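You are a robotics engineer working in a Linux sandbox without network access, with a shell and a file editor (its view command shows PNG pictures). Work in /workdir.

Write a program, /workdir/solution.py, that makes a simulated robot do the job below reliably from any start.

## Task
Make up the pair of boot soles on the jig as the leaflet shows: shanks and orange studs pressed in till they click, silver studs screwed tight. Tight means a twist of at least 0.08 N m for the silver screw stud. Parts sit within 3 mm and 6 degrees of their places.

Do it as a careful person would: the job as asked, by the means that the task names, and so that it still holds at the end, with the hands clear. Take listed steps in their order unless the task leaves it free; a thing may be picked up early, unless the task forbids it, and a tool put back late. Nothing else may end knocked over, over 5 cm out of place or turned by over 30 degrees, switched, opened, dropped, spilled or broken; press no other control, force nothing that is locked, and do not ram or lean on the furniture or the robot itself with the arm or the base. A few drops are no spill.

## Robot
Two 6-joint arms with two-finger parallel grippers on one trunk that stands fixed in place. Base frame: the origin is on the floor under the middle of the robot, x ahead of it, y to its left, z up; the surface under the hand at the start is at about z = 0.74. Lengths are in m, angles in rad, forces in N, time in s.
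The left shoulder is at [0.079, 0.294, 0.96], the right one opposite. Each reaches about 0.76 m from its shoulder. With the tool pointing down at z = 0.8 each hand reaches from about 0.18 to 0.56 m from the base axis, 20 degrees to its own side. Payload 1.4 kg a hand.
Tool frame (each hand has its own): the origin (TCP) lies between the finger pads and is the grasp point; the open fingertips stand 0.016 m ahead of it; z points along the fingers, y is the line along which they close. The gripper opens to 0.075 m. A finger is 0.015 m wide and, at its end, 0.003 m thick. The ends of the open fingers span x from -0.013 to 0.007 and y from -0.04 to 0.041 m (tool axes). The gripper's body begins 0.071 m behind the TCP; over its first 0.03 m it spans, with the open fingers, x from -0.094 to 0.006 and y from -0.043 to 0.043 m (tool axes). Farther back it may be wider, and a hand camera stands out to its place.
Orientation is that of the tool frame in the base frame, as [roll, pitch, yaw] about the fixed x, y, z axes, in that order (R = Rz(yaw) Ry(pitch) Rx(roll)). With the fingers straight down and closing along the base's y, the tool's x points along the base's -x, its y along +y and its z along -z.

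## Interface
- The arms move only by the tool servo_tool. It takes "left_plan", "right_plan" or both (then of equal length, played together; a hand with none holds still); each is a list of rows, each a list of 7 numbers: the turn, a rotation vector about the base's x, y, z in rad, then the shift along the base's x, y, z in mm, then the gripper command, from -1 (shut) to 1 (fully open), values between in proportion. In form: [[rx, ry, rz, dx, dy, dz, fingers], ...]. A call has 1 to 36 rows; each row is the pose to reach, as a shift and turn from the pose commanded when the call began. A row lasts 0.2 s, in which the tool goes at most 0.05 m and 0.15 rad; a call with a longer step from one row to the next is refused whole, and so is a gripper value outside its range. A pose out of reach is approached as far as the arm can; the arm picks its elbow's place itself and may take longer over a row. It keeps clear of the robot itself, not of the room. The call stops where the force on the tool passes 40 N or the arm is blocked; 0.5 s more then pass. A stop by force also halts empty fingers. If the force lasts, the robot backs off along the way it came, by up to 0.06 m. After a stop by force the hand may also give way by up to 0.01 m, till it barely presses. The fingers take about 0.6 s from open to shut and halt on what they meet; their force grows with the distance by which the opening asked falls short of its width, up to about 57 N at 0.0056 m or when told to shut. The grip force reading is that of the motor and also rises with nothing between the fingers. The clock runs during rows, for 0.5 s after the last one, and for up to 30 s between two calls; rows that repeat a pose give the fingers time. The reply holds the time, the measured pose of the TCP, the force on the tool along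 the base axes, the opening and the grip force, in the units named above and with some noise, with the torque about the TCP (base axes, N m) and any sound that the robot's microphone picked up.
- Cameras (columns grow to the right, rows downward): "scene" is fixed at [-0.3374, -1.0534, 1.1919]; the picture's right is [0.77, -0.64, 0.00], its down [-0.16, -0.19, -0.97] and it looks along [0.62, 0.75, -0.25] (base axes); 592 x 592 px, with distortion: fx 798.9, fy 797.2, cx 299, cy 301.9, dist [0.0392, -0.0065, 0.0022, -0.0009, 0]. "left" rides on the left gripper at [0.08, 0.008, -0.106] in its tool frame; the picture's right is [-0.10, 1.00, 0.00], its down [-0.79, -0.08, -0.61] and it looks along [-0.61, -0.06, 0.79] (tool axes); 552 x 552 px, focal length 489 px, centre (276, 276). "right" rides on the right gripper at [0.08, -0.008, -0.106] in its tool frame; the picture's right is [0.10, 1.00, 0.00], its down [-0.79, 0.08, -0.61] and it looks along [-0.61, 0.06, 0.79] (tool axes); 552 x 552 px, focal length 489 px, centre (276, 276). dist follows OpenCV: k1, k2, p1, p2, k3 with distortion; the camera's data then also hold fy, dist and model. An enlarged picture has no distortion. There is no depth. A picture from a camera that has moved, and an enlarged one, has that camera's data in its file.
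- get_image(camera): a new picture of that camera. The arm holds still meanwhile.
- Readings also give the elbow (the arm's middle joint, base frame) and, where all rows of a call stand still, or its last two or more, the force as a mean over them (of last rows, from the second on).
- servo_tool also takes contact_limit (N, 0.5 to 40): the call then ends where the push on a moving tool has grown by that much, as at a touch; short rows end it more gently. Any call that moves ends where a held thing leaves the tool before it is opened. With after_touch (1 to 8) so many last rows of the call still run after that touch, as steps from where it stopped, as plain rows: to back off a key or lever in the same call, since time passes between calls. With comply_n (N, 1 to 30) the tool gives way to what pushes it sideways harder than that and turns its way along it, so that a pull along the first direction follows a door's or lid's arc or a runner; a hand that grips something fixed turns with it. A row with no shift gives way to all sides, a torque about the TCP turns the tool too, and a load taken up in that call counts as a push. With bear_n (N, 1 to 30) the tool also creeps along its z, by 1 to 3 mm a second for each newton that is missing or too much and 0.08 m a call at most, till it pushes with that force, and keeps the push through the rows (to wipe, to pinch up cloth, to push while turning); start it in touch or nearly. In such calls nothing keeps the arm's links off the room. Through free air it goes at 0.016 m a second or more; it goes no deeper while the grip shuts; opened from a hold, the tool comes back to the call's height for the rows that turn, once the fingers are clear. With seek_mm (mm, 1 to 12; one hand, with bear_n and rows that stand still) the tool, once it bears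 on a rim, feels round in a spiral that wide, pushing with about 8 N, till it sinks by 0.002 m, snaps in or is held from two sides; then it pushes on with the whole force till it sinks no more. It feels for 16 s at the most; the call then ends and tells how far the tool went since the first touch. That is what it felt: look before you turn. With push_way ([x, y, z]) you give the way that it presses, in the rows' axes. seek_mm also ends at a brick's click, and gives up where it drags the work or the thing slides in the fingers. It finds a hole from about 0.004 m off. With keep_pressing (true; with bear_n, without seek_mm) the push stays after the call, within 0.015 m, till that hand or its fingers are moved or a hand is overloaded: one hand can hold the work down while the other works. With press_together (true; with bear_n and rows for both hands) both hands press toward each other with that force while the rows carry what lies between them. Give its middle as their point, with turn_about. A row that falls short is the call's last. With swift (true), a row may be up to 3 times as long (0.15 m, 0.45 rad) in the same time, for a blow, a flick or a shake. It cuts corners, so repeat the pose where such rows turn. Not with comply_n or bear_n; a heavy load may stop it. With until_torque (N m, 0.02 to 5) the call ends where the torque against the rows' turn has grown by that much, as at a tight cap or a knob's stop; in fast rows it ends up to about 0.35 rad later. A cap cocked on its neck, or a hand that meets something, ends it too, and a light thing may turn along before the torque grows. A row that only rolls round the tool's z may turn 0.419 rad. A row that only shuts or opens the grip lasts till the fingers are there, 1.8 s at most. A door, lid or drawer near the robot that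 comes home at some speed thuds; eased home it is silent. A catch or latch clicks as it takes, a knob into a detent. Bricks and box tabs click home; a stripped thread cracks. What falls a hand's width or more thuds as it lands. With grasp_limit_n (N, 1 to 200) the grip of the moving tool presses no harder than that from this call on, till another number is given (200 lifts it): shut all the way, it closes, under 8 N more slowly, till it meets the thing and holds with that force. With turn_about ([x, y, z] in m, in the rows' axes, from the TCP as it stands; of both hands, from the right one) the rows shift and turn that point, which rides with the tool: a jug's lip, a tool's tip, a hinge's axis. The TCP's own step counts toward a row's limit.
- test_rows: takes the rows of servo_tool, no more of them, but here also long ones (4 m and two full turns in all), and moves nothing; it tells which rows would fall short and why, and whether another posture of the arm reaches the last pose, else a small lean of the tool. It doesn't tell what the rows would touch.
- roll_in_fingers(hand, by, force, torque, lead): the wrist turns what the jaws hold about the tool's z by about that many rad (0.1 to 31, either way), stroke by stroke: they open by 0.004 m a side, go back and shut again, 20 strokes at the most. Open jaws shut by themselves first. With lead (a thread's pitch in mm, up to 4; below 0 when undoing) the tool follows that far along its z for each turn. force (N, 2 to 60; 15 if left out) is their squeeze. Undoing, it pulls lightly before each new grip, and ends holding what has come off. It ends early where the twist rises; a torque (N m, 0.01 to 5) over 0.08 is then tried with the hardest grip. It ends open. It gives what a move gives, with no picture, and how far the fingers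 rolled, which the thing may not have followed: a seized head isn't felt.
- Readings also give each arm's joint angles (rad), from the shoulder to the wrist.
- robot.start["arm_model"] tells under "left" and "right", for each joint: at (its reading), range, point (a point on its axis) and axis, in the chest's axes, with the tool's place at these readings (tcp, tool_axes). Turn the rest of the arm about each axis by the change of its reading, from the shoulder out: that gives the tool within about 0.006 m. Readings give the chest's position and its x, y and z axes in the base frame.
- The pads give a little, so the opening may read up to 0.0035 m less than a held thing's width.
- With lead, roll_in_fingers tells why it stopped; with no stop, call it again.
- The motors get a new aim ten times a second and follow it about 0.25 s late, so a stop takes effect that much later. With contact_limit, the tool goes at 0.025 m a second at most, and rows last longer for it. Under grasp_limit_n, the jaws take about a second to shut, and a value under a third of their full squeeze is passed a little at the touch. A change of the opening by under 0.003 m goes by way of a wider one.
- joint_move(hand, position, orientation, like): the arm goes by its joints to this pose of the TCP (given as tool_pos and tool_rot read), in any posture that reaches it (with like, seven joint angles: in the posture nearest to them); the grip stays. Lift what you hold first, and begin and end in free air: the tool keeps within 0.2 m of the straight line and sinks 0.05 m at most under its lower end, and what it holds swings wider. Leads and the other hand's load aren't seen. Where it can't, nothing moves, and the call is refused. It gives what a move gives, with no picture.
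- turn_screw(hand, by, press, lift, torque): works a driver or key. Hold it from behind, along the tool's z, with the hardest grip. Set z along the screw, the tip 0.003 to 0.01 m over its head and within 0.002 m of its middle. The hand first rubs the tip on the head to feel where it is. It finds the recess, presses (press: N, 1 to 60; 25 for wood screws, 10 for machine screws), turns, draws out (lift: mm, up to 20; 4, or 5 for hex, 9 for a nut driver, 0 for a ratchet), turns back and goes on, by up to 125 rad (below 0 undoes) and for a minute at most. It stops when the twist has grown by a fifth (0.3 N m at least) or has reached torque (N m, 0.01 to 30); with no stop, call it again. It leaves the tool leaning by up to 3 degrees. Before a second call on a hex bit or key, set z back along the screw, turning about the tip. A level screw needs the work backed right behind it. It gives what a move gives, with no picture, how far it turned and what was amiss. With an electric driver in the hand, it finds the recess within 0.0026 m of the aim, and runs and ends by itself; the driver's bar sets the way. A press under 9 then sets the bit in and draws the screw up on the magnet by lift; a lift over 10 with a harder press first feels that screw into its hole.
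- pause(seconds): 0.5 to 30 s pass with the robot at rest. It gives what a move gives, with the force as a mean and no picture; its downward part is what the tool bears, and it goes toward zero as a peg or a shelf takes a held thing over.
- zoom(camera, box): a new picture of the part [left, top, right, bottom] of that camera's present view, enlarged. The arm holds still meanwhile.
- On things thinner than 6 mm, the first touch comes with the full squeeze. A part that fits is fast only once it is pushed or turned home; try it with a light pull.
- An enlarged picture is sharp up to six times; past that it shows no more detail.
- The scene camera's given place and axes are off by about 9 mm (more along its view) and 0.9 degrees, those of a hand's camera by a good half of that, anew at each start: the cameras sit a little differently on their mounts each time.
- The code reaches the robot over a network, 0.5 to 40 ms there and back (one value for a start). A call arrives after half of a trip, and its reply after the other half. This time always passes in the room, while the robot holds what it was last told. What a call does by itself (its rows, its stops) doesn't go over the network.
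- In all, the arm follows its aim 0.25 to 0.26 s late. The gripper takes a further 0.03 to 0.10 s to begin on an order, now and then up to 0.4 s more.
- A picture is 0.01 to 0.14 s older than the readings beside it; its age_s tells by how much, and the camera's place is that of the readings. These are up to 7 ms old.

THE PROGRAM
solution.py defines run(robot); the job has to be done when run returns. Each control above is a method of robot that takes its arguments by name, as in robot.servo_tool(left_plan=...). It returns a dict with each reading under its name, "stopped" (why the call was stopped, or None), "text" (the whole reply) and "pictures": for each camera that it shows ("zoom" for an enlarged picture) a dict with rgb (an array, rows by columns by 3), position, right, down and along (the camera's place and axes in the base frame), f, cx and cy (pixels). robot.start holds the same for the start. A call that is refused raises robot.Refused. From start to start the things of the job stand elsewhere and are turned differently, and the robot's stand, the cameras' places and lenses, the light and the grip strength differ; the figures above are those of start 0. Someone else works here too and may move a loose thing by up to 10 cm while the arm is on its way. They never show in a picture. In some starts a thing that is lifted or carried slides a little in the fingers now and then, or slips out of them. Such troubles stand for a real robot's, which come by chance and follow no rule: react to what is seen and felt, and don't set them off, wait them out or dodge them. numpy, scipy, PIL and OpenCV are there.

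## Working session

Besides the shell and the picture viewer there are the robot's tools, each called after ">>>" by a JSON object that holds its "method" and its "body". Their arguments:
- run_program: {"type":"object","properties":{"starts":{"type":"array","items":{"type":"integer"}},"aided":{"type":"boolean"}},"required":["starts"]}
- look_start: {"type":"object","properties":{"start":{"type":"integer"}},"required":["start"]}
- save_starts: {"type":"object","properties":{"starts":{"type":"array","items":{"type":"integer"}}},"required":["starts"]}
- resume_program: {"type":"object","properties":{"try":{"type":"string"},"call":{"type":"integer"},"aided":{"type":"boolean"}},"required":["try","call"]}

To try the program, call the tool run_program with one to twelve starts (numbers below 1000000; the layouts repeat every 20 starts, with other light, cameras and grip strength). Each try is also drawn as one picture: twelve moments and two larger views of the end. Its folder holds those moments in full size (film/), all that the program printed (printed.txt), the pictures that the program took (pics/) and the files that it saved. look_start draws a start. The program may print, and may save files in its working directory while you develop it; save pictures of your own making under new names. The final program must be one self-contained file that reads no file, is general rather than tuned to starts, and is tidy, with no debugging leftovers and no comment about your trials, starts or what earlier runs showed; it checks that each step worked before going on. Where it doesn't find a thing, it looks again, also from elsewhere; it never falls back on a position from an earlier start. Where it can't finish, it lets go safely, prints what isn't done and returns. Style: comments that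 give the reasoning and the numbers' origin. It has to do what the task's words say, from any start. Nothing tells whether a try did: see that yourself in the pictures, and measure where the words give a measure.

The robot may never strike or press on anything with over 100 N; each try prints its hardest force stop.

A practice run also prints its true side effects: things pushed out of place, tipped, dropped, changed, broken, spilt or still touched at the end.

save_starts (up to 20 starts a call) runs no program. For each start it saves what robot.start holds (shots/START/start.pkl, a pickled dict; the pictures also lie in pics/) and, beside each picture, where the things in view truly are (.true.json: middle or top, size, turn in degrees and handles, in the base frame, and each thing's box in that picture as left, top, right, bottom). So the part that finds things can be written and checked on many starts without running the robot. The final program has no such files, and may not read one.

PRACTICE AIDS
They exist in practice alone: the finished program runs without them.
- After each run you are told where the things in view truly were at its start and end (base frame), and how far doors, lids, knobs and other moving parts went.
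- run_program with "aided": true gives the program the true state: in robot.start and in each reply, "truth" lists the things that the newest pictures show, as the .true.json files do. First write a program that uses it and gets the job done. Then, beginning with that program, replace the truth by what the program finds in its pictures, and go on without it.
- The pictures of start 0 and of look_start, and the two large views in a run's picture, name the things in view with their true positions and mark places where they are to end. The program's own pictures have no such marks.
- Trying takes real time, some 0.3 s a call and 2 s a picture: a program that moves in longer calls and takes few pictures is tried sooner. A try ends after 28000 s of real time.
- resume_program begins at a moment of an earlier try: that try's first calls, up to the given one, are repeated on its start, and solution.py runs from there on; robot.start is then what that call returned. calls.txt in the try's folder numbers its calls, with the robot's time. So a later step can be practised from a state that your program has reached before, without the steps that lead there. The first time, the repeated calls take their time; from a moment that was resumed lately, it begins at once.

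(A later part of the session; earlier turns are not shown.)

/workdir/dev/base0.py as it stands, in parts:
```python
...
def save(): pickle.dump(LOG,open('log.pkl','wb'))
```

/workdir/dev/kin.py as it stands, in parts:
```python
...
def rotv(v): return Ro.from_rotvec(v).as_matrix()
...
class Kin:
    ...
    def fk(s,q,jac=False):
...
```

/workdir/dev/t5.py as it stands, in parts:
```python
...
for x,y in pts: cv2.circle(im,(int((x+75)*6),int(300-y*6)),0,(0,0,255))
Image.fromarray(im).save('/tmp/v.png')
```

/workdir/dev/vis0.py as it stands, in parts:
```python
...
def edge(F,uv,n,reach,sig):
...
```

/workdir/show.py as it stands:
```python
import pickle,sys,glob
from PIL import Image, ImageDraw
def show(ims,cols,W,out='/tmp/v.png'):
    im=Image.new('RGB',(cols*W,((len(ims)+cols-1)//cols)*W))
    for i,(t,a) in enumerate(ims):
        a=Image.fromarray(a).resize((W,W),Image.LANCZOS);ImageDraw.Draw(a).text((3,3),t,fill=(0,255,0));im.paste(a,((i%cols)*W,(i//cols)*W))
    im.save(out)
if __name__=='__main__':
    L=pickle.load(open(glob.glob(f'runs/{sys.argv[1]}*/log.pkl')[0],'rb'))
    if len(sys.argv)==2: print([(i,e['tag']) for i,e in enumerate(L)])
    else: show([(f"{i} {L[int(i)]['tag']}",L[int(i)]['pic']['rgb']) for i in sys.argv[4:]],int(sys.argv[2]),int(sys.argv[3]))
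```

>>> {"method": "run_program", "body": {"starts": [0,3], "aided": true}}

```text
start 0: the program ran to its end; ended at 255 s after 189 calls; force stops 0; side effects: none; picture: runs/009_start0/film.png
truly, at the start (base frame, m): left boot sole middle [0.575, 0.362, 0.757], turned -92.0 degrees; right boot sole middle [0.552, -0.437, 0.757], turned -84.0 degrees; yellow clamp bar middle [0.645, -0.313, 0.758], turned -86.0 degrees; black shank middle [0.616, 0.234, 0.754], turned 0.0 degrees; orange stud middle [0.521, 0.209, 0.756], turned -90.0 degrees; orange stud middle [0.52, 0.259, 0.756], turned -90.0 degrees; orange stud middle [0.566, 0.209, 0.756], turned -90.0 degrees; orange stud middle [0.565, 0.259, 0.756], turned -90.0 degrees; silver screw stud middle [0.476, 0.208, 0.757], turned -90.0 degrees; silver screw stud middle [0.475, 0.258, 0.757], turned -90.0 degrees; black shank middle [0.584, -0.306, 0.754], turned 4.0 degrees; orange stud middle [0.488, -0.288, 0.756], turned -86.0 degrees; orange stud middle [0.491, -0.337, 0.756], turned -86.0 degrees; orange stud middle [0.533, -0.285, 0.756], turned -86.0 degrees; orange stud middle [0.536, -0.335, 0.756], turned -86.0 degrees; silver screw stud middle [0.443, -0.29, 0.757], turned -86.0 degrees
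truly, at the end (base frame, m): left boot sole middle [0.575, 0.362, 0.757], turned -92.0 degrees; right boot sole middle [0.552, -0.437, 0.757], turned -84.0 degrees; yellow clamp bar middle [0.645, -0.313, 0.758], turned -86.0 degrees; black shank middle [0.616, 0.234, 0.754], turned 0.0 degrees; orange stud middle [0.521, 0.209, 0.756], turned -90.0 degrees; orange stud middle [0.52, 0.259, 0.756], turned -90.0 degrees; orange stud middle [0.566, 0.209, 0.756], turned -90.0 degrees; orange stud middle [0.565, 0.259, 0.756], turned -90.0 degrees; silver screw stud middle [0.476, 0.208, 0.757], turned -90.0 degrees; silver screw stud middle [0.475, 0.258, 0.757], turned -90.0 degrees; black shank middle [0.584, -0.306, 0.754], turned 4.0 degrees; orange stud middle [0.488, -0.288, 0.756], turned -86.0 degrees; orange stud middle [0.491, -0.337, 0.756], turned -86.0 degrees; orange stud middle [0.533, -0.285, 0.756], turned -86.0 degrees; orange stud middle [0.536, -0.335, 0.756], turned -86.0 degrees; silver screw stud middle [0.443, -0.29, 0.757], turned -86.0 degrees

start 3: the program ran to its end; ended at 250 s after 189 calls; force stops 0; side effects: none; picture: runs/009_start3/film.png
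truly, at the start (base frame, m): left boot sole middle [0.581, 0.353, 0.757], turned -97.0 degrees; right boot sole middle [0.567, -0.428, 0.757], turned -88.0 degrees; yellow clamp bar middle [0.667, -0.31, 0.758], turned -90.0 degrees; black shank middle [0.61, 0.222, 0.754], turned -5.0 degrees; orange stud middle [0.513, 0.205, 0.756], turned -95.0 degrees; orange stud middle [0.517, 0.255, 0.756], turned -95.0 degrees; orange stud middle [0.558, 0.201, 0.756], turned -95.0 degrees; orange stud middle [0.562, 0.251, 0.756], turned -95.0 degrees; silver screw stud middle [0.468, 0.209, 0.757], turned -95.0 degrees; silver screw stud middle [0.472, 0.258, 0.757], turned -95.0 degrees; black shank middle [0.607, -0.3, 0.754], turned 0.0 degrees; orange stud middle [0.512, -0.275, 0.756], turned -90.0 degrees; orange stud middle [0.512, -0.325, 0.756], turned -90.0 degrees; orange stud middle [0.557, -0.275, 0.756], turned -90.0 degrees; orange stud middle [0.557, -0.325, 0.756], turned -90.0 degrees; silver screw stud middle [0.467, -0.275, 0.757], turned -90.0 degrees
truly, at the end (base frame, m): left boot sole middle [0.581, 0.353, 0.757], turned -97.0 degrees; right boot sole middle [0.567, -0.428, 0.757], turned -88.0 degrees; yellow clamp bar middle [0.667, -0.31, 0.758], turned -90.0 degrees; black shank middle [0.61, 0.222, 0.754], turned -5.0 degrees; orange stud middle [0.513, 0.205, 0.756], turned -95.0 degrees; orange stud middle [0.517, 0.255, 0.756], turned -95.0 degrees; orange stud middle [0.558, 0.201, 0.756], turned -95.0 degrees; orange stud middle [0.562, 0.251, 0.756], turned -95.0 degrees; silver screw stud middle [0.468, 0.209, 0.757], turned -95.0 degrees; silver screw stud middle [0.472, 0.258, 0.757], turned -95.0 degrees; black shank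 middle [0.607, -0.3, 0.754], turned 0.0 degrees; orange stud middle [0.512, -0.275, 0.756], turned -90.0 degrees; orange stud middle [0.512, -0.325, 0.756], turned -90.0 degrees; orange stud middle [0.557, -0.275, 0.756], turned -90.0 degrees; orange stud middle [0.557, -0.325, 0.756], turned -90.0 degrees; silver screw stud middle [0.467, -0.275, 0.757], turned -90.0 degrees
```

```bash
cd /workdir/dev; cat > t9.py <<'EOF'
from vis0 import *
import matplotlib; matplotlib.use('Agg'); import matplotlib.pyplot as plt
fig,ax=plt.subplots(4,6,figsize=(18,10))
for i,f in enumerate(sorted(glob.glob('../runs/0[01]*/d.pkl'))):
  D=pickle.load(open(f,'rb'))
  for j,h in enumerate(('right','left')):
    E=[d for d in D if d[0]==h];c=np.array([d[2] for d in E]);m=np.array([d[3] for d in E]);k=np.array([d[1] for d in E])
    ok=k[1:]>0
    for n in range(6):
        ax[2*i+j,n].scatter(((c[1:]-m[:-1])[ok,n])*1e3,((c[1:]-m[1:])[ok,n])*1e3,c=(np.arange(len(E))//30)[1:][ok],s=10);ax[2*i+j,n].grid()
plt.tight_layout();plt.savefig('/tmp/v.png',dpi=90)
EOF
python3 t9.py
```

```text
Traceback (most recent call last):
  File "/workdir/dev/t9.py", line 2, in <module>
    import matplotlib; matplotlib.use('Agg'); import matplotlib.pyplot as plt
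    ^^^^^^^^^^^^^^^^^
ModuleNotFoundError: No module named 'matplotlib'
```

```bash
cd /workdir/dev; cat > t9.py <<'EOF'
from vis0 import *
W=280;im=np.full((4*W,6*W,3),255,'u1')
for i,f in enumerate(sorted(glob.glob('../runs/009*/d.pkl'))):
  D=pickle.load(open(f,'rb'))
  for j,h in enumerate(('right','left')):
    E=[d for d in D if d[0]==h];c=np.array([d[2] for d in E]);m=np.array([d[3] for d in E]);k=np.array([d[1] for d in E])
    ok=k[1:]>0
    for n in range(6):
        ox,oy=n*W+W//2,(2*i+j)*W+W//2
        for g in range(-30,31,10): cv2.line(im,(ox+g*4,oy-130),(ox+g*4,oy+130),(200,200,200) if g else (0,0,0))
        for g in range(-15,16,5): cv2.line(im,(ox-130,oy+g*8),(ox+130,oy+g*8),(200,200,200) if g else (0,0,0))
        for x,y,cc in zip(((c[1:]-m[:-1])[ok,n])*1e3,((c[1:]-m[1:])[ok,n])*1e3,(np.arange(len(E))//30)[1:][ok]):
            cv2.circle(im,(int(ox+np.clip(x,-34,34)*4),int(oy-y*8)),2,[(255,0,0),(0,160,0),(0,0,255)][cc],-1)
Image.fromarray(im).save('/tmp/v.png')
EOF
python3 t9.py
```

```text
(no output)
```

View /tmp/v.png

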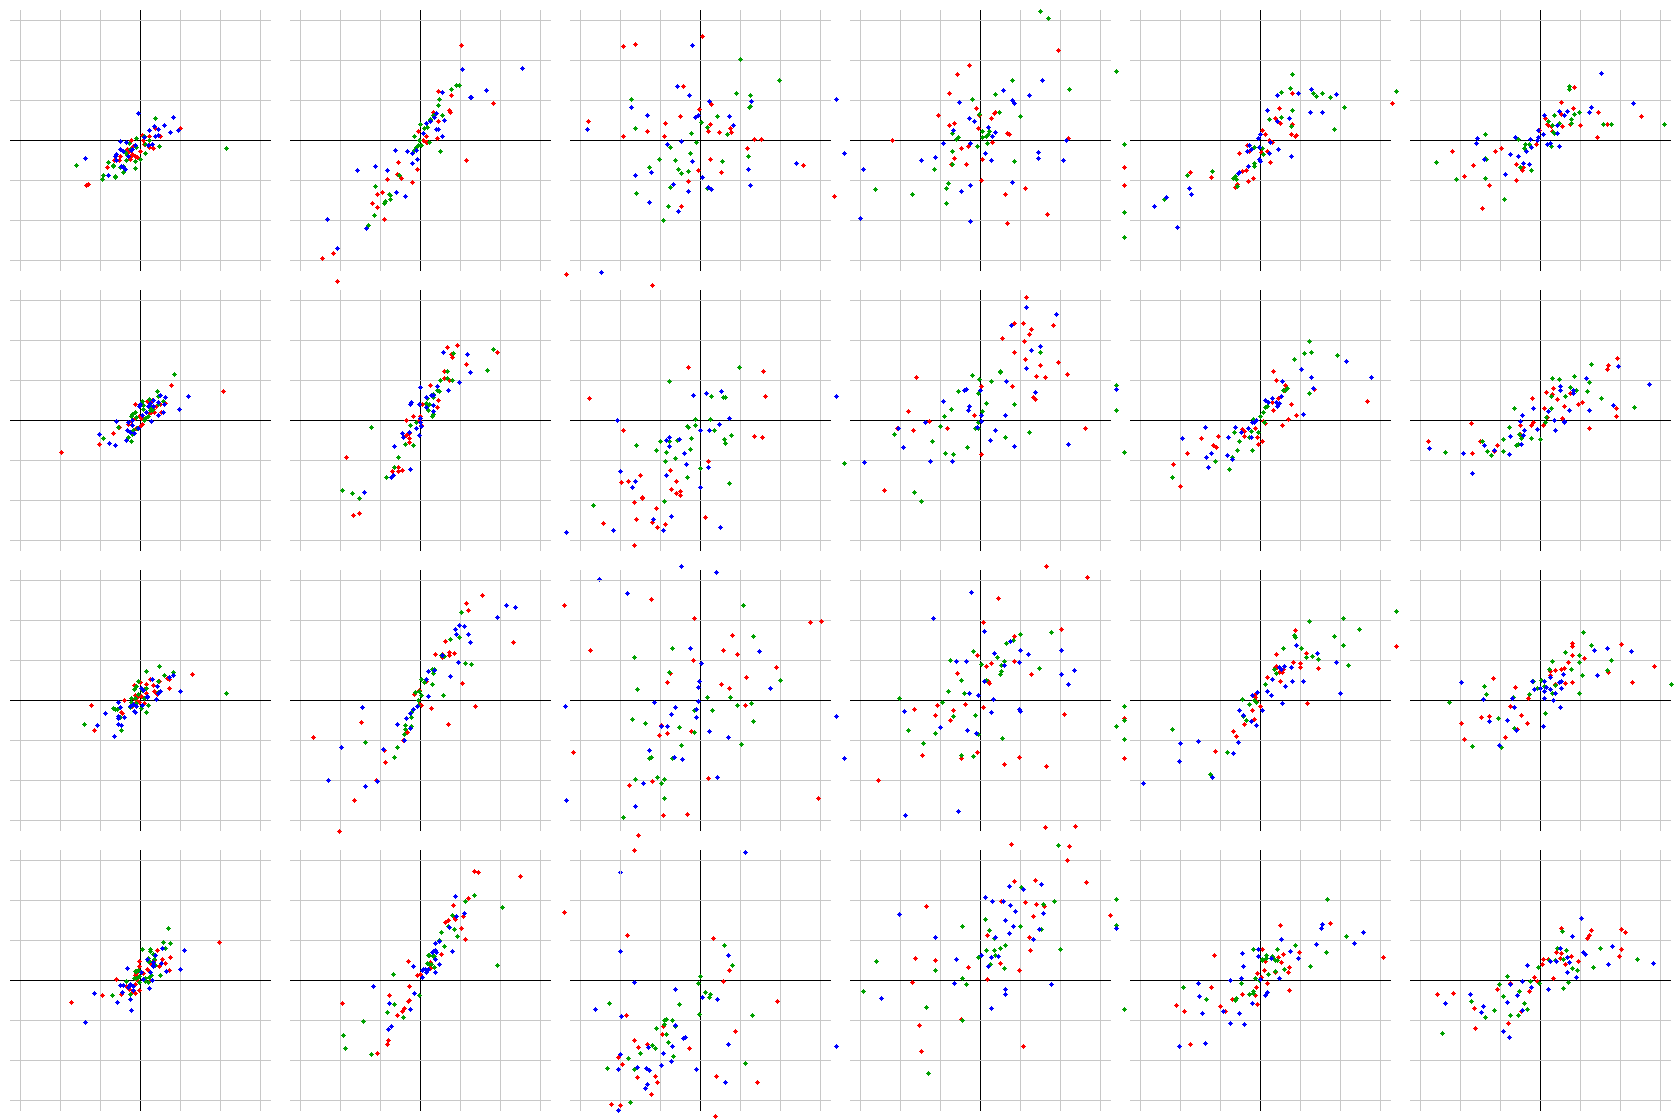

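```bash
cd /workdir/dev; cat > t10.py <<'EOF'
from vis0 import *
np.set_printoptions(precision=2)
for f,s in zip(sorted(glob.glob('../runs/009*/d.pkl')),(0,3)):
  D=pickle.load(open(f,'rb'));d=pickle.load(open(f'../shots/{s}/start.pkl','rb'))
  for h in('right','left'):
    K=Kin(d['arm_model'][h]);E=[d for d in D if d[0]==h]
    print(h,'ik-read',np.std([e[3]-e[4] for e in E],0)*1e3)
    for b in range(3):
        e=E[30*b:30*b+30];T0,J=K.fk(e[0][2],True);az=np.arctan2(T0[1,3]-K.pt[0,1],T0[0,3]-K.pt[0,0]);Rz=rotv([0,0,az])
        c=np.array([K.fk(x[2])[:3,3] for x in e])@Rz*1e3;m=np.array([K.fk(x[3])[:3,3] for x in e])@Rz*1e3
        cq=np.array([x[2] for x in e])*1e3;mq=np.array([x[3] for x in e])*1e3
        err=(m-c)[1:];A=np.c_[(m-c)[:-1],c[1:]-c[:-1],np.ones(29)]
        co=np.linalg.lstsq(A,err,rcond=None)[0]
        print('  ',b,'err mean',err.mean(0),'std',err.std(0),'lin resid',(err-A@co).std(0),'prev',np.diag(co[:3]),'step',np.diag(co[3:6]))
        if b==1 and h=='right' and s==0:
            for k in range(1,14): print('       ',np.round(cq[k]-cq[k-1],0)[1:4],np.round(mq[k]-mq[k-1],0)[1:4],'|',(c[k]-c[k-1]).round(1),(m[k]-m[k-1]).round(1))
EOF
python3 t10.py
```

```text
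right ik-read [0.6  1.07 1.94 1.63 0.94 0.94]
   0 err mean [-0.27  0.69 -1.54] std [0.85 1.04 2.85] lin resid [0.68 0.46 1.44] prev [0.02 0.47 0.56] step [-0.15 -0.32 -0.48]
   1 err mean [ 0.03  0.97 -0.49] std [1.33 1.09 2.15] lin resid [0.75 0.52 1.19] prev [0.38 0.37 0.62] step [-0.22 -0.19 -0.54]
        [ 7.  8. -2.] [1. 0. 2.] | [-3.1 -4.3 -5. ] [-0.6 -2.6 -0.6]
        [ 3. -1.  9.] [ 3. -2.  7.] | [-2.3  1.1 -1.2] [-1.5 -0.2 -0.8]
        [ -1.  -9. -14.] [-0. -6. -8.] | [ 6.8 -5.3  3.4] [ 4.  -5.7  2. ]
        [-7. 13. -3.] [-1. 14. -8.] | [-2.8 -6.8 -0.1] [-2.9 -5.6 -3.1]
        [-3. -8. -6.] [-5. -8. -6.] | [4.7 3.4 3.6] [4.7 1.6 4.4]
        [ -3. -13.   0.] [-1. -9.  0.] | [4.8 5.4 4.7] [3.1 4.5 2.7]
        [10.  2. 22.] [ 0. -0. 16.] | [-7.3  0.9 -5.3] [-3.8  1.1 -0.5]
        [ -2. -13.   2.] [  0. -22.  11.] | [ 4.1 10.8  4.4] [ 4.6 10.8  5.5]
        [11.  0.  1.] [ 3.  8. -7.] | [-1.7  3.4 -4.8] [-1.4  3.1 -3.3]
        [-3.  7. -3.] [0. 2. 2.] | [-1.1 -4.6 -0.4] [-1.1 -2.3 -0.6]
        [-16.  -5.  41.] [-2. -3. 32.] | [-6.3 -6.1  7.2] [-6.4 -5.3  1. ]
        [  3.   9. -17.] [ 0.  0. -0.] | [ 0.6 -0.6 -3.5] [-0.  -0.7 -0.1]
        [  0.   2. -18.] [ -0.   8. -20.] | [ 3.6  9.2 -0.1] [ 2.1  6.6 -1.5]
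   2 err mean [-0.48  0.14 -0.56] std [1.37 1.3  3.12] lin resid [1.05 0.6  1.65] prev [-0.11  0.3   0.57] step [-0.02 -0.3  -0.49]
left ik-read [0.61 0.98 1.57 1.44 0.98 0.82]
   0 err mean [-0.91  0.44 -2.03] std [1.35 1.33 3.83] lin resid [0.89 0.55 2.16] prev [0.25 0.45 0.75] step [ 0.02 -0.23 -0.71]
   1 err mean [-0.65  0.27 -0.4 ] std [1.38 1.15 2.23] lin resid [0.71 0.41 0.63] prev [0.28 0.7  0.54] step [-0.16 -0.48 -0.57]
   2 err mean [-1.13  0.18 -1.42] std [1.27 1.13 2.63] lin resid [0.56 0.47 1.14] prev [0.32 0.52 0.65] step [-0.01 -0.32 -0.7 ]
right ik-read [0.61 1.05 1.85 1.55 0.97 0.78]
   0 err mean [-0.02 -0.25 -0.01] std [1.23 1.18 3.6 ] lin resid [0.97 0.46 1.86] prev [0.23 0.56 0.49] step [ 0.04 -0.24 -0.57]
   1 err mean [-0.51  0.24 -0.27] std [1.21 1.14 1.83] lin resid [0.71 0.6  0.98] prev [0.26 0.37 0.83] step [-0.14 -0.19 -0.33]
   2 err mean [-0.27  0.12  0.06] std [1.41 1.22 3.41] lin resid [1.03 0.49 1.87] prev [0.16 0.41 0.46] step [-0.11 -0.3  -0.52]
left ik-read [0.62 0.9  1.59 1.26 0.9  0.87]
   0 err mean [-0.75  0.42 -1.21] std [1.32 1.19 3.78] lin resid [0.83 0.54 1.82] prev [0.02 0.43 0.77] step [ 0.07 -0.21 -0.85]
   1 err mean [-0.78  0.47 -0.63] std [1.42 0.89 2.39] lin resid [0.97 0.45 0.91] prev [0.3  0.81 0.6 ] step [-0.13 -0.33 -0.52]
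   2 err mean [-0.81  0.1  -1.14] std [0.76 1.22 2.  ] lin resid [0.56 0.42 1.13] prev [0.38 0.51 0.43] step [ 0.02 -0.3  -0.54]
```

```bash
mkdir -p /workdir/src; cd /workdir/src; cat > a_geom.py <<'EOF'
import cv2
import numpy as np
from scipy.optimize import least_squares
from scipy.spatial.transform import Rotation

MM = 1e-3
DEG = np.pi / 180
UP = np.array([0.0, 0.0, 1.0])
inv = np.linalg.inv
norm = np.linalg.norm


class Trouble(Exception):
    """A step that did not work; the message says what was seen or felt."""


# ---------------------------------------------------------------- geometry

def rot(v):
    """Rotation matrix of a rotation vector."""
    a = norm(v)
    if a < 1e-12:
        return np.eye(3)
    x, y, z = np.asarray(v) / a
    k = np.array([[0, -z, y], [z, 0, -x], [-y, x, 0]])
    return np.eye(3) + np.sin(a) * k + (1 - np.cos(a)) * k @ k


def rotvec(R):
    return Rotation.from_matrix(R).as_rotvec()


def pose(p=(0, 0, 0), R=None):
    T = np.eye(4)
    T[:3, 3] = p
    if R is not None:
        T[:3, :3] = R
    return T


def flat(x, y, z, yaw=0.0):
    """Pose of a thing that lies level."""
    return pose([x, y, z], rot(UP * yaw))


def at(T, P):
    return np.asarray(P) @ T[:3, :3].T + T[:3, 3]


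def raised(T, dz):
    return pose(UP * dz) @ T


def about(point, turn):
    """The motion that turns by a rotation vector about a point."""
    R = rot(turn)
    return pose(point - R @ point, R)


def yaw_of(T):
    return np.arctan2(T[1, 0], T[0, 0])


def lean_of(T):
    return np.arccos(np.clip(T[2, 2], -1, 1))


def wrap(a, period=2 * np.pi):
    return (a + period / 2) % period - period / 2


def circle(r, z=0.0, n=32, centre=(0, 0)):
    """Points round a level circle, anticlockwise from above."""
    a = np.arange(n) * 2 * np.pi / n
    return np.c_[centre[0] + r * np.cos(a), centre[1] + r * np.sin(a), np.full(n, z)]


def along(corners, step, closed=True):
    """Evenly spread points on a polyline, with the line's direction at each."""
    ends = np.roll(corners, -1, 0) if closed else corners[1:]
    d = ends - corners[:len(ends)]
    length = norm(d, axis=1)
    run = np.r_[0, np.cumsum(length)]
    s = np.arange(step / 2, run[-1], step)
    i = np.searchsorted(run, s) - 1
    return corners[i] + d[i] * ((s - run[i]) / length[i])[:, None], d[i] / length[i, None]


def hand_pose(point, heading, tilt, roll=0.0, held=(0, 0, 0)):
    """Tool pose that brings the tool point `held` to `point`.

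    The fingers point down and lean by `tilt` toward `heading`, and close level, across the
    heading. `roll` leans them to the left of the heading."""
    R = rot(UP * heading) @ rot([roll, 0, 0]) @ rot([0, -tilt, 0]) @ np.diag([-1.0, 1, -1])
    return pose(point - R @ np.asarray(held, float), R)


EOF
cat > b_parts.py <<'EOF'
# ---------------------------------------------------------------- the parts
# Sizes were measured in enlarged pictures. A sole's frame has its origin on the top face, at
# the hole for the heel pin, and x toward the toe. The right sole is given; the left mirrors it.

TABLE_Z = 0.7395
BOARD_Z = TABLE_Z + 13 * MM
JIG_Z = TABLE_Z + 12 * MM
SOLE_THICK = 9 * MM
SOLE_X = [-71, -65, -59, -52.5, -46, -27, -18, -1, 9, 27, 36, 46, 56, 66, 76, 85, 95, 104, 114,
          130, 139, 151, 161, 169, 176, 183]
SOLE_INNER = [11.7, 23.1, 28.2, 31.5, 32, 32, 31, 27.4, 25.5, 22.2, 21.2, 21.5, 24.6, 29, 33.3,
              38.4, 43, 44, 43.8, 43.1, 42, 38.8, 35.2, 30.8, 25.3, 15.4]
SOLE_OUTER = [-11.7, -23.1, -28.2, -31.5, -32, -32, -31, -28.4, -28, -28.4, -28.8, -29.7, -32.4,
              -35.7, -38.5, -41.4, -43.5, -43.9, -43.1, -40.3, -37.7, -32, -25.9, -19.4, -11.6, 1.6]
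PIN_HOLES = [(0, 0), (125, 2)]
SHANK_HOLES = [(30, -3), (70, -3)]
ORANGE_HOLES = [(148, 24), (148, -17), (102, 29), (102, -29)]
SILVER_HOLES = [(-43, 19), (-43, -19)]
RING_RADIUS = 9 * MM
HEEL_PIN, TOE_PIN = 24 * MM, 12 * MM        # heights over the jig
PIN_Y = 54 * MM                             # the heel pins stand this far to each side of the jig's middle
SIDES = {"left": 1, "right": -1}


def on_sole(side, xy):
    """Points of the right sole, in mm, in the frame of this side's sole."""
    xy = np.array(xy, float)
    return np.concatenate([xy * [MM, -SIDES[side] * MM], np.zeros(xy.shape[:-1] + (1,))], -1)


def sole_outline(side):
    """Anticlockwise from above."""
    xy = np.r_[np.c_[SOLE_X, SOLE_OUTER], np.c_[SOLE_X, SOLE_INNER][::-1]]
    return on_sole(side, xy if side == "right" else xy[::-1])


def sole_seat(side):
    """A seated sole in the jig's frame, whose origin is on its top, between the heel pins."""
    return pose([0, SIDES[side] * PIN_Y, SOLE_THICK])


def lathe(profile):
    return np.vstack([circle(r * MM, z * MM) for r, z in profile])


def slab(length, width, height, radius):
    """Corners of a block with rounded upright edges: long along x, its underside at z = 0."""
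    arc = circle(radius * MM, n=16) @ rot(UP * np.pi / 16).T
    ring = arc + np.sign(arc) * [length / 2 - radius, width / 2 - radius, 0] * MM
    return np.vstack([ring, ring + UP * height * MM])


# Convex bodies, each with its origin in the middle of the face that it rests on.
ORANGE_STUD = lathe([(7.5, 0), (7.2, 6), (4.2, 13)])
SILVER_STUD = np.vstack([circle(8.66 * MM, 0, 6), circle(8.66 * MM, 8 * MM, 6), circle(4.2 * MM, 16 * MM)])
SHANK = slab(56, 14, 9, 4)
BAR = slab(132, 18, 10, 3)
PEG_LENGTH = 7 * MM

# A finger's outline as its camera sees it, in tool axes with y counted from the pad: the outer
# edge from root to tip, the tip, and the pad's slanted back edge.
FINGER = np.array([[8.0, 19.2, -40], [7.7, 7.5, -10.9], [7.5, 2.6, 17.2], [6.6, 0, 16],
                   [-6.9, 0.2, 16], [-53, 2.3, -40]]) * MM
FULL_OPENING = 0.075


EOF
cat > c_vision.py <<'EOF'
# ---------------------------------------------------------------- pictures

class View:
    """One picture, the camera's pose as the arm believes it, and what hides the scene in it."""

    def __init__(self, picture, camera):
        self.rgb = np.asarray(picture["rgb"])
        self.f = picture["f"]
        self.centre = np.array([picture["cx"], picture["cy"]], float)
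        self.camera = camera
        self.hidden = np.zeros(self.rgb.shape[:2], np.uint8)
        self.channels = {}

    def channel(self, name):
        """Ratios of colours, as logarithms: they change little with the light."""
        if name not in self.channels:
            r, g, b = np.log(self.rgb.astype(np.float32) + 12).transpose(2, 0, 1)
            self.channels[name] = np.ascontiguousarray({
                "blue": b - r, "orange": r - g, "yellow": g - b, "red": r, "deep": b,
                "dark": -np.maximum(r, b), "ink": -(r + g + b) / 3}[name])
        return self.channels[name]

    def project(self, T, P):
        Q = at(inv(self.camera) @ T, P)
        return Q[..., :2] / np.maximum(Q[..., 2:], 5 * MM) * self.f + self.centre

    def sample(self, image, uv, outside=np.nan):
        m = (uv - 0.5).astype(np.float32).reshape(len(uv), -1, 2)
        return cv2.remap(image, m, None, cv2.INTER_LINEAR, borderValue=outside).reshape(uv.shape[:-1])

    def sees(self, uv):
        return self.sample(self.hidden, uv, 255) == 0

    def hide(self, T, P, convex=True, margin=3):
        """Marks the pixels that a body covers."""
        uv = np.round(self.project(T, P)).astype(np.int32)
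        uv = cv2.convexHull(uv) if convex else uv
        cv2.fillPoly(self.hidden, [uv], 255)
        cv2.polylines(self.hidden, [uv], True, 255, 2 * margin + 1)

    def ground(self, uv, z):
        """Where a pixel's ray meets the level z."""
        ray = self.camera[:3, :3] @ np.r_[(np.asarray(uv) - self.centre) / self.f, 1]
        return self.camera[:3, 3] + ray * (z - self.camera[2, 3]) / min(ray[2], -1e-3)

    def plan(self, image, z, area, cell):
        """An image laid out on the level z as seen from above; nan where it is not seen."""
        x, y = np.meshgrid(np.arange(*area[0], cell), np.arange(*area[1], cell))
        uv = self.project(np.eye(4), np.stack([x, y, np.full(x.shape, z)], -1))
        return np.where(self.sees(uv), self.sample(image, uv), np.nan)


class Marks:
    """Points on a thing's contours, with the contour's direction D at each.

    Kind "edge": the channel is higher on the left of D, seen from the camera; kind "line": it is
    higher on a stripe `width` wide. Less contrast than `least` does not count."""

    def __init__(self, P, D, channel, kind, least, width=0.0):
        self.P, self.D, self.channel, self.kind, self.least, self.width = P, D, channel, kind, least, width

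    def placed(self, T):
        return Marks(at(T, self.P), self.D @ T[:3, :3].T, self.channel, self.kind, self.least, self.width)

    def lay(self, view, T):
        """The points in sight, their pixels, and the contour's outward normals there."""
        uv = view.project(T, self.P)
        t = view.project(T, self.P + self.D * 0.1 * MM) - uv
        n = np.c_[-t[:, 1], t[:, 0]] / np.maximum(norm(t, axis=1), 1e-9)[:, None]
        ok = view.sees(uv) if len(uv) else np.zeros(0, bool)
        return self.P[ok], uv[ok], n[ok]

    def contrast(self, view, uv, n, blur):
        """How well the picture shows this kind of contour at these pixels."""
        key = (self.channel, blur)
        if key not in view.channels:
            view.channels[key] = cv2.GaussianBlur(view.channel(self.channel), (0, 0), blur)
        image = view.channels[key]
        gap = 1.5 * blur if self.kind == "edge" else 2.5 * blur + self.width * view.f / 0.4
        inner, outer = view.sample(image, uv - gap * n), view.sample(image, uv + gap * n)
        c = inner - outer if self.kind == "edge" else view.sample(image, uv) - (inner + outer) / 2 - abs(inner - outer) / 4
        return np.nan_to_num(c) / self.least * view.sees(uv)

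    def trace(self, view, uv, n, reach):
        """Along each normal, the offset in pixels of the best contour, and whether there is one."""
        s = np.arange(-reach - 0.5, reach + 0.6, 0.5)
        c = self.contrast(view, uv[:, None] + n[:, None] * s[:, None], n[:, None], 0.8)
        peak = (c[:, 1:-1] >= c[:, :-2]) & (c[:, 1:-1] > c[:, 2:])
        i = 1 + np.argmax(peak * c[:, 1:-1] * (1 - 0.5 * (s[1:-1] / reach) ** 2), 1)
        rows = np.arange(len(c))
        a, b, d = c[rows, i - 1], c[rows, i], c[rows, i + 1]
        offset = s[i] + 0.25 * (a - d) / np.minimum(a - 2 * b + d, -1e-6)
        return offset, (b > 1) & peak[rows, i - 1]


class Fit:
    """A thing's pose from its contours in a view, held near a guess.

    `marks(view, T)` lists the contours; `slack` is how far the guess may be off, as three shifts
    along and three turns about the thing's own axes through `pivot`. Afterwards T is the pose,
    share the part of the contour in sight that was met, and doubt the spread that remains."""

    def __init__(self, view, marks, guess, slack, pivot=(0, 0, 0), search=14):
        self.view, self.marks, self.guess = view, marks, guess
        self.slack, self.pivot = np.asarray(slack, float), np.asarray(pivot, float)
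        self.x = np.zeros(6)
        self.share, self.count, self.doubt = 0.0, 0, self.slack
        if search > 4:
            self.slide(search)
        for reach in [r for r in (16, 11, 7) if r < search * 0.6] + [5, 3.5, 2.5, 2]:
            self.refine(reach)
        self.T = self.moved(self.x)

    def moved(self, x):
        return self.guess @ pose(x[:3]) @ about(self.pivot, x[3:])

    def laid(self):
        T = self.moved(self.x)
        found = [(m, *m.lay(self.view, T)) for m in self.marks(self.view, T)]
        return [f for f in found if len(f[1])]

    def slide(self, search):
        """Slides the whole pattern over the picture first, so that no contour takes its neighbour's place."""
        laid = self.laid()
        if not laid:
            return
        step = max(1.0, search / 12)
        g = np.arange(-12, 13) * step
        shifts = np.stack(np.meshgrid(g, g), -1).reshape(-1, 2)
        score = sum(np.clip(m.contrast(self.view, uv[:, None] + shifts, n[:, None], step), 0, 2).sum(0)
                    for m, _, uv, n in laid)
        best = shifts[np.argmax(score * (1 - 0.15 * (norm(shifts, axis=1) / search) ** 2))]
        P, uv, n = (np.vstack([f[k] for f in laid]) for k in (1, 2, 3))
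        self.solve(P, uv + best, n, 3 * step)

    def refine(self, reach):
        laid = self.laid()
        if not laid:
            return
        traced = [m.trace(self.view, uv, n, reach) for m, _, uv, n in laid]
        P, uv, n = (np.vstack([f[k] for f in laid]) for k in (1, 2, 3))
        offset, ok = (np.concatenate([t[k] for t in traced]) for k in (0, 1))
        miss = self.solve(P[ok], (uv + n * offset[:, None])[ok], n[ok], reach / 3.5)
        self.count = int((abs(miss) < 1.2).sum())
        self.share = self.count / len(P)

    def solve(self, P, uv, n, scale):
        """Gauss-Newton steps in which a point counts the less the farther it is off."""
        def misses(x):
            return ((self.view.project(self.moved(x), P) - uv) * n).sum(1)
        for _ in range(5):
            r = misses(self.x)
            J = np.stack([(misses(self.x + d) - r) / 1e-6 for d in np.eye(6) * 1e-6], 1)
            w = 1 / (1 + (r / scale) ** 2) / (2 * scale) ** 2
            H = J.T @ (J * w[:, None]) + np.diag(self.slack ** -2.0)
            self.x = self.x - np.linalg.solve(H, J.T @ (w * r) + self.x / self.slack ** 2)
        self.doubt = np.sqrt(np.diag(inv(H)))
        return misses(self.x)


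def slack(shift, lift, lean, turn):
    """Room for a fit: level and upright shifts in mm, lean and turn in degrees."""
    return [shift * MM, shift * MM, lift * MM, lean * DEG, lean * DEG, turn * DEG]


def rim(view, T, body, channel, least, step=3.0):
    """Marks on the silhouette of a convex body, `step` pixels apart."""
    uv = view.project(T, body).astype(np.float32)
    order = cv2.convexHull(uv, clockwise=True, returnPoints=False)[:, 0]
    run = np.r_[0, np.cumsum(norm(np.roll(uv[order], -1, 0) - uv[order], axis=1))]
    s = np.arange(step / 2, run[-1], max(step, run[-1] / 250))
    i = np.searchsorted(run, s) - 1
    a, d = body[order[i]], body[np.roll(order, -1)[i]] - body[order[i]]
    return Marks(a + d * ((s - run[i]) / np.diff(run)[i])[:, None], d / norm(d, axis=1)[:, None],
                 channel, "edge", least)


def rounds(centres, radius, step):
    parts = [along(circle(radius, c[2], 96, c), step) for c in centres]
    return np.vstack([p[0] for p in parts]), np.vstack([p[1] for p in parts])


def sole_marks(side):
    """The painted rings, the holes' mouths and the top face's edge."""
    studs = on_sole(side, ORANGE_HOLES + SILVER_HOLES)
    rings = Marks(*rounds(studs, RING_RADIUS, 1.5 * MM), "red", "line", 0.1, 1 * MM)
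    mouths = [rounds(on_sole(side, PIN_HOLES), 3.9 * MM, 1.5 * MM), rounds(studs, 3.1 * MM, 1.5 * MM),
              rounds(on_sole(side, SHANK_HOLES), 2.8 * MM, 1.5 * MM)]
    holes = Marks(np.vstack([m[0] for m in mouths]), -np.vstack([m[1] for m in mouths]), "deep", "edge", 0.2)
    P, D = along(sole_outline(side), 3 * MM)

    def marks(view, T):
        # Where the side wall shows, the edge is a step to darker blue; elsewhere to another colour.
        wall = (np.cross(D, UP) * (at(inv(T), view.camera[:3, 3]) - P)).sum(1) > 0
        return [rings, holes, Marks(P[wall], D[wall], "deep", "edge", 0.12),
                Marks(P[~wall], D[~wall], "blue", "edge", 0.25)]
    return marks


def print_marks(side):
    """The outline of a sole, printed on the jig."""
    return Marks(*along(sole_outline(side), 3 * MM), "ink", "line", 0.025, 0.5 * MM).placed(
        pose([0, SIDES[side] * PIN_Y, 0]))


def finger_points(opening, sign):
    return (FINGER + [0, opening / 2, 0]) * [1, sign, 1]


def finger_marks(opening):
    parts = []
    for sign in (1, -1):
        F = finger_points(opening, sign)
        for a, b, n in zip(F, F[1:], (14, 14, 4, 8, 16)):
            t = np.linspace(0.3, 0.6, n) if n == 4 else np.linspace(0.1, 0.85, n)
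            parts.append((a + t[:, None] * (b - a), np.tile(sign * (b - a) / norm(b - a), (n, 1))))
    return Marks(np.vstack([p[0] for p in parts]), np.vstack([p[1] for p in parts]), "dark", "edge", 0.15)


def hide_gripper(view, T, opening, margin=3):
    for sign in (1, -1):
        F = finger_points(opening, sign)
        root = np.array([[8 * MM, sign * (opening / 2 + 30 * MM), -66 * MM], [8 * MM, sign * opening / 2, -66 * MM],
                         [-75 * MM, sign * (opening / 2 + 2 * MM), -66 * MM]])
        pad = F[3] - UP * 27 * MM
        view.hide(T, np.vstack([F[1:5], pad, F[4] + (F[5] - F[4]) * 0.48]), margin=margin)
        view.hide(T, np.vstack([F[:2], pad, F[4] + (F[5] - F[4]) * 0.48, root]), margin=margin)
    view.hide(T, np.array([[x, y, z] for x, z in ((6, -54), (20, -85)) for y in (-90, 90)]) * MM)


def best_places(plan, area, cell, template, yaws):
    """Matches a drawn pattern to a plan at each yaw; gives (score, x, y, yaw), the best first.

    `template(draw)` paints the pattern through draw(points), which gives their cells."""
    found = []
    for yaw in yaws:
        R, size = rot(UP * yaw), int(0.2 / cell)
        image = np.zeros((2 * size + 1,) * 2, np.float32)
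        template(image, lambda P: np.round((P @ R.T)[:, :2] / cell + size).astype(np.int32))
        _, score, _, (i, j) = cv2.minMaxLoc(cv2.filter2D(np.nan_to_num(plan).astype(np.float32), -1, image,
                                                         borderType=cv2.BORDER_CONSTANT))
        found.append((score / image.clip(0).sum(), area[0][0] + i * cell, area[1][0] + j * cell, yaw))
    return sorted(found, reverse=True)


def find_shape(view, mask, outline, z, area, yaws):
    """Where a level outline best covers a colour mask and leaves its surroundings free."""
    cell = 2 * MM

    def template(image, draw):
        cv2.polylines(image, [draw(outline)], True, -0.7, 9)
        cv2.fillPoly(image, [draw(outline)], 1)
    plan = view.plan(mask.astype(np.float32) * 2 - 1, z, area, cell)
    score, x, y, yaw = best_places(plan, area, cell, template, yaws)[0]
    return score, flat(x, y, z, yaw)


def find_jig(view, area):
    """Looks for the two printed outlines on a grey ground; the jig faces the robot, give or take."""
    cell = 2 * MM
    ink = cv2.morphologyEx(view.channel("ink"), cv2.MORPH_TOPHAT, np.ones((5, 5)))
    grey = cv2.erode((abs(view.channel("blue") + 0.1) < 0.35).astype(np.uint8), np.ones((7, 7)))
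    plan = view.plan(cv2.GaussianBlur(np.clip(ink - 0.03, 0, 0.12) * grey, (0, 0), 3), JIG_Z, area, cell)

    def template(image, draw):
        cv2.polylines(image, [draw(at(sole_seat(s), sole_outline(s))) for s in SIDES], True, 1, 2)
    return [flat(x, y, JIG_Z, yaw) for _, x, y, yaw in
            best_places(plan, area, cell, template, np.arange(-30, 31, 2) * DEG)[:3]]


EOF
cat > ../dev/lib.py <<'EOF'
import glob,pickle,sys,json
sys.path.append('/workdir')
for _f in sorted(glob.glob('/workdir/src/[a-y]_*.py')): exec(compile(open(_f).read(),_f,'exec'))
from show import show
np.set_printoptions(precision=3,suppress=True,linewidth=200)
def log(n): return pickle.load(open(glob.glob(f'/workdir/runs/{n}*/log.pkl')[0],'rb'))
def shot(s): return pickle.load(open(f'/workdir/shots/{s}/start.pkl','rb'))
def camT(p):
    u,_,vt=np.linalg.svd(np.array([p['right'],p['down'],p['along']]).T);return pose(p['position'],u@vt)
def rd(r,h): return pose(r[h+'_tool_pos'],Rotation.from_euler('xyz',r[h+'_tool_rot']).as_matrix())
def overlay(fit,A=None):
    v=fit.view
    if A is None: A=v.rgb.copy();A[v.hidden>0]=A[v.hidden>0]*0.7+np.array([0,40,0])
    for m,P,uv,n in fit.laid():
        off,ok=m.trace(v,uv,n,2)
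        for u,o,k in zip(uv,off,ok): cv2.circle(A,(int(u[0]),int(u[1])),0,(0,255,0) if k and abs(o)<1.2 else (255,0,255),2)
    return A
EOF
cd ../dev; cat > t11.py <<'EOF'
from lib import *
import time
X0=pickle.load(open('finger2.pkl','rb'))[1];ims=[]
for s in range(20):
    d=shot(s)
    for k,h in enumerate(('left','right')):
        t0=time.time();p=d['pictures'][h];T=rd(d,h);v=View(p,camT(p));fm=finger_marks(0.075)
        f=Fit(v,lambda v,T:[fm],T,[.006,.005,.008,.006,.006,.006],pivot=[0.08,0,-0.106],search=48)
        X=inv(f.T)@v.camera;Xn=inv(T)@v.camera;e=(inv(Xn)@X)[:3,3]*1e3
        v=View(p,T@X);hide_gripper(v,T,0.075)
        c=find_jig(v,((0.35,0.7),(-0.15,0.15)));pm=[print_marks(q) for q in SIDES]
        g=max((Fit(v,lambda v,T:pm,J,slack(15,12,4,4),pivot=[.05,0,0],search=28) for J in c),key=lambda f:f.count)
        print(s,h,round(f.share,2),e.round(1),(X0[2*s+k][:3]*1e3).round(1),'jig',round(g.share,2),g.count,g.T[:3,3],np.degrees(rotvec(g.T[:3,:3])).round(1),round(time.time()-t0,1))
        if (s,k) in((0,0),(6,0),(17,1),(19,1),(9,1),(10,0)): ims.append((str(s),overlay(g)))
show(ims,3,500)
EOF
python3 t11.py
```

```text
0 left 0.98 [0.4 4.5 3. ] [0.1 4.6 2.3] jig 0.99 156 [0.517 0.012 0.758] [-3.   1.2  3.8] 0.3
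0 right 0.97 [-3.  -0.6  9.6] [-2.9 -1.2 10.4] jig 0.96 264 [0.511 0.021 0.756] [ 0.3 -0.9  0.5] 0.3
1 left 0.99 [ 2.2 -4.1 -1.1] [ 2.9 -3.  -1.6] jig 0.27 64 [0.505 0.033 0.736] [ 8.3  2.4 -3.9] 0.3
1 right 0.99 [-0.2 -5.  -8.8] [-0.2 -5.  -8.5] jig 0.14 6 [ 0.497 -0.158  0.753] [ 0.8  0.5 27.5] 0.3
2 left 0.95 [-0.1  0.9  1.9] [-0.4  1.6  1.7] jig 0.95 150 [0.519 0.013 0.759] [-1.3 -0.5  2. ] 0.3
2 right 0.98 [ 0.3 -4.6  6.6] [ 0.8 -4.9  7.1] jig 0.09 9 [ 0.403 -0.174  0.744] [1.  0.1 3.9] 0.2
3 left 0.96 [ 2.6 -2.1 -5.9] [ 2.3 -1.8 -6. ] jig 0.96 123 [0.498 0.008 0.749] [ 0.3  0.4 -2.7] 0.3
3 right 0.97 [1.3 1.6 1. ] [1.4 0.6 1.5] jig 0.18 13 [ 0.398 -0.161  0.75 ] [ 0.1 -0.   4.2] 0.3
4 left 0.96 [-4.2  3.4 -2.7] [-4.   3.6 -3.1] jig 0.98 116 [0.501 0.014 0.746] [ 0.6  1.3 -1.3] 0.3
4 right 1.0 [ 5.6 -3.9 -5. ] [ 6.1 -4.2 -4.3] jig 0.0 0 [ 0.35  -0.15   0.752] [ 0.  0. 30.] 0.2
5 left 0.99 [-1.  -3.2 -3.8] [-0.9 -2.5 -4.3] jig 0.95 195 [0.538 0.035 0.756] [-0.5 -0.7  7.2] 0.3
5 right 0.99 [ 2.9  1.7 -0.9] [ 2.7  1.2 -0.7] jig 0.09 7 [ 0.459 -0.145  0.748] [-0.1 -0.4 25.3] 0.3
6 left 1.0 [-4.2 -9.8 -2.9] [-4.8 -8.9 -3.2] jig 0.95 291 [0.502 0.022 0.742] [0.6 2.  0.1] 0.3
6 right 0.97 [-2.8  0.8 -1. ] [-3.1  0.7 -0.4] jig 0.99 293 [ 0.514 -0.01   0.745] [-2.1  1.1 -4.4] 0.3
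7 left 0.98 [-0.4  2.3  0.2] [-0.6  2.5 -0.4] jig 0.99 96 [0.513 0.014 0.754] [-1.  -0.1  1.2] 0.3
7 right 0.97 [0.1 8.2 5.3] [0.4 4.8 5.9] jig 1.0 215 [0.511 0.005 0.746] [-1.9  0.2  0. ] 0.3
8 left 0.97 [ 0.4 -2.   9.8] [ 0.4 -1.1  9.8] jig 0.97 141 [0.499 0.004 0.753] [-0.6 -0.1 -2.9] 0.3
8 right 0.94 [-1.3  3.6  2.4] [-2.5  3.2  3.1] jig 1.0 218 [0.513 0.003 0.746] [-2.1 -0.1 -0.5] 0.3
9 left 0.99 [-3.3 -2.  -9.7] [-2.8 -1.3 -9.8] jig 0.95 177 [0.506 0.013 0.749] [-1.2  1.7  1. ] 0.3
9 right 0.99 [-4.  -3.6  8.2] [-4.1 -3.5  9. ] jig 0.93 344 [0.501 0.003 0.737] [-1.9  2.9  1. ] 0.3
10 left 0.97 [ 0.9 -4.3  9.6] [ 0.5 -3.2  9.4] jig 0.93 198 [ 0.516 -0.001  0.767] [-2.5 -2.1  0.3] 0.3
10 right 0.98 [ 1.8  1.7 -2.5] [ 2.   1.1 -1.8] jig 1.0 186 [0.511 0.044 0.762] [ 2.1 -1.7  3.1] 0.3
11 left 0.96 [-0.3 -1.5  3.6] [-0.5 -1.3  3.2] jig 0.99 116 [0.527 0.001 0.771] [-1.9 -5.   0.4] 0.3
11 right 0.99 [ 1.2 -2.1 -1.2] [ 1.3 -2.  -0.1] jig 0.23 9 [ 0.481 -0.141  0.758] [-1.   0.9 26.1] 0.2
12 left 1.0 [ 2.7 -2.6  4.5] [ 3.5 -2.2  4.2] jig 1.0 127 [ 0.522 -0.001  0.77 ] [-1.1 -5.6 -1.6] 0.3
12 right 0.98 [-3.5  3.6 10.4] [-3.7  3.4 11.1] jig 0.0 0 [ 0.35  -0.15   0.752] [ 0.  0. 30.] 0.2
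13 left 1.0 [-2.2 -3.   8.1] [-2.7 -2.1  7.6] jig 0.94 156 [0.524 0.014 0.76 ] [-0.6 -2.3  2. ] 0.3
13 right 1.0 [-3.4 -4.8 -7.4] [-3.2 -5.3 -7.1] jig 0.95 297 [0.507 0.021 0.752] [0.5 0.3 0.8] 0.3
14 left 0.98 [ 4.8 -2.1 -2.5] [ 5.3 -1.6 -3.1] jig 0.94 174 [0.514 0.018 0.752] [-0.2  0.2  2. ] 0.3
14 right 0.99 [ 0.2 -5.6 -3.3] [ 0.8 -5.4 -2.7] jig 0.96 248 [0.519 0.028 0.771] [ 5.3 -1.4 -4.6] 0.3
15 left 0.99 [-0.5 -6.  14.5] [ 0.  -5.4 14.3] jig 0.96 192 [0.514 0.017 0.753] [-0.7  0.5  2.4] 0.3
15 right 0.98 [ 2.3 -2.6  4.3] [ 1.8 -3.2  4.7] jig 0.9 276 [0.497 0.026 0.746] [1.6 2.2 1.7] 0.3
16 left 0.97 [ 4.7 -0.6  2.1] [ 4.8 -0.2  1.5] jig 0.93 186 [0.499 0.027 0.735] [1.9 2.9 0.4] 0.3
16 right 0.98 [-3.6 -4.6  2.1] [-3.6 -4.6  2.7] jig 0.96 271 [0.512 0.02  0.755] [-0.2 -1.2  1.1] 0.3
17 left 0.95 [ 4.6  0.8 -4.4] [ 5.2  1.1 -5.2] jig 0.98 93 [0.505 0.008 0.753] [ 0.8 -1.6 -2.7] 0.3
17 right 0.97 [ 1.3  5.  -5.8] [ 1.9  4.4 -5.2] jig 0.03 2 [ 0.351 -0.152  0.751] [ 0.  -0.  28.1] 0.2
18 left 0.98 [-6.4 -0.3 -7.7] [-6.2  0.5 -8. ] jig 0.99 126 [0.508 0.002 0.763] [-3.1 -0.   0.1] 0.3
18 right 0.98 [-6.4  1.6  8.8] [-6.8  1.9  9.6] jig 1.0 281 [0.509 0.017 0.754] [ 1.4  0.3 -1.4] 0.3
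19 left 0.97 [ 4.8 -3.  -4.5] [ 5.  -2.1 -4.3] jig 1.0 203 [ 0.515 -0.002  0.764] [-0.3 -3.2 -2.5] 0.3
19 right 0.98 [  0.9   6.8 -15.2] [  1.2   4.8 -13.1] jig 1.0 208 [0.5   0.005 0.738] [-1.8  2.2  1.9] 0.3
```

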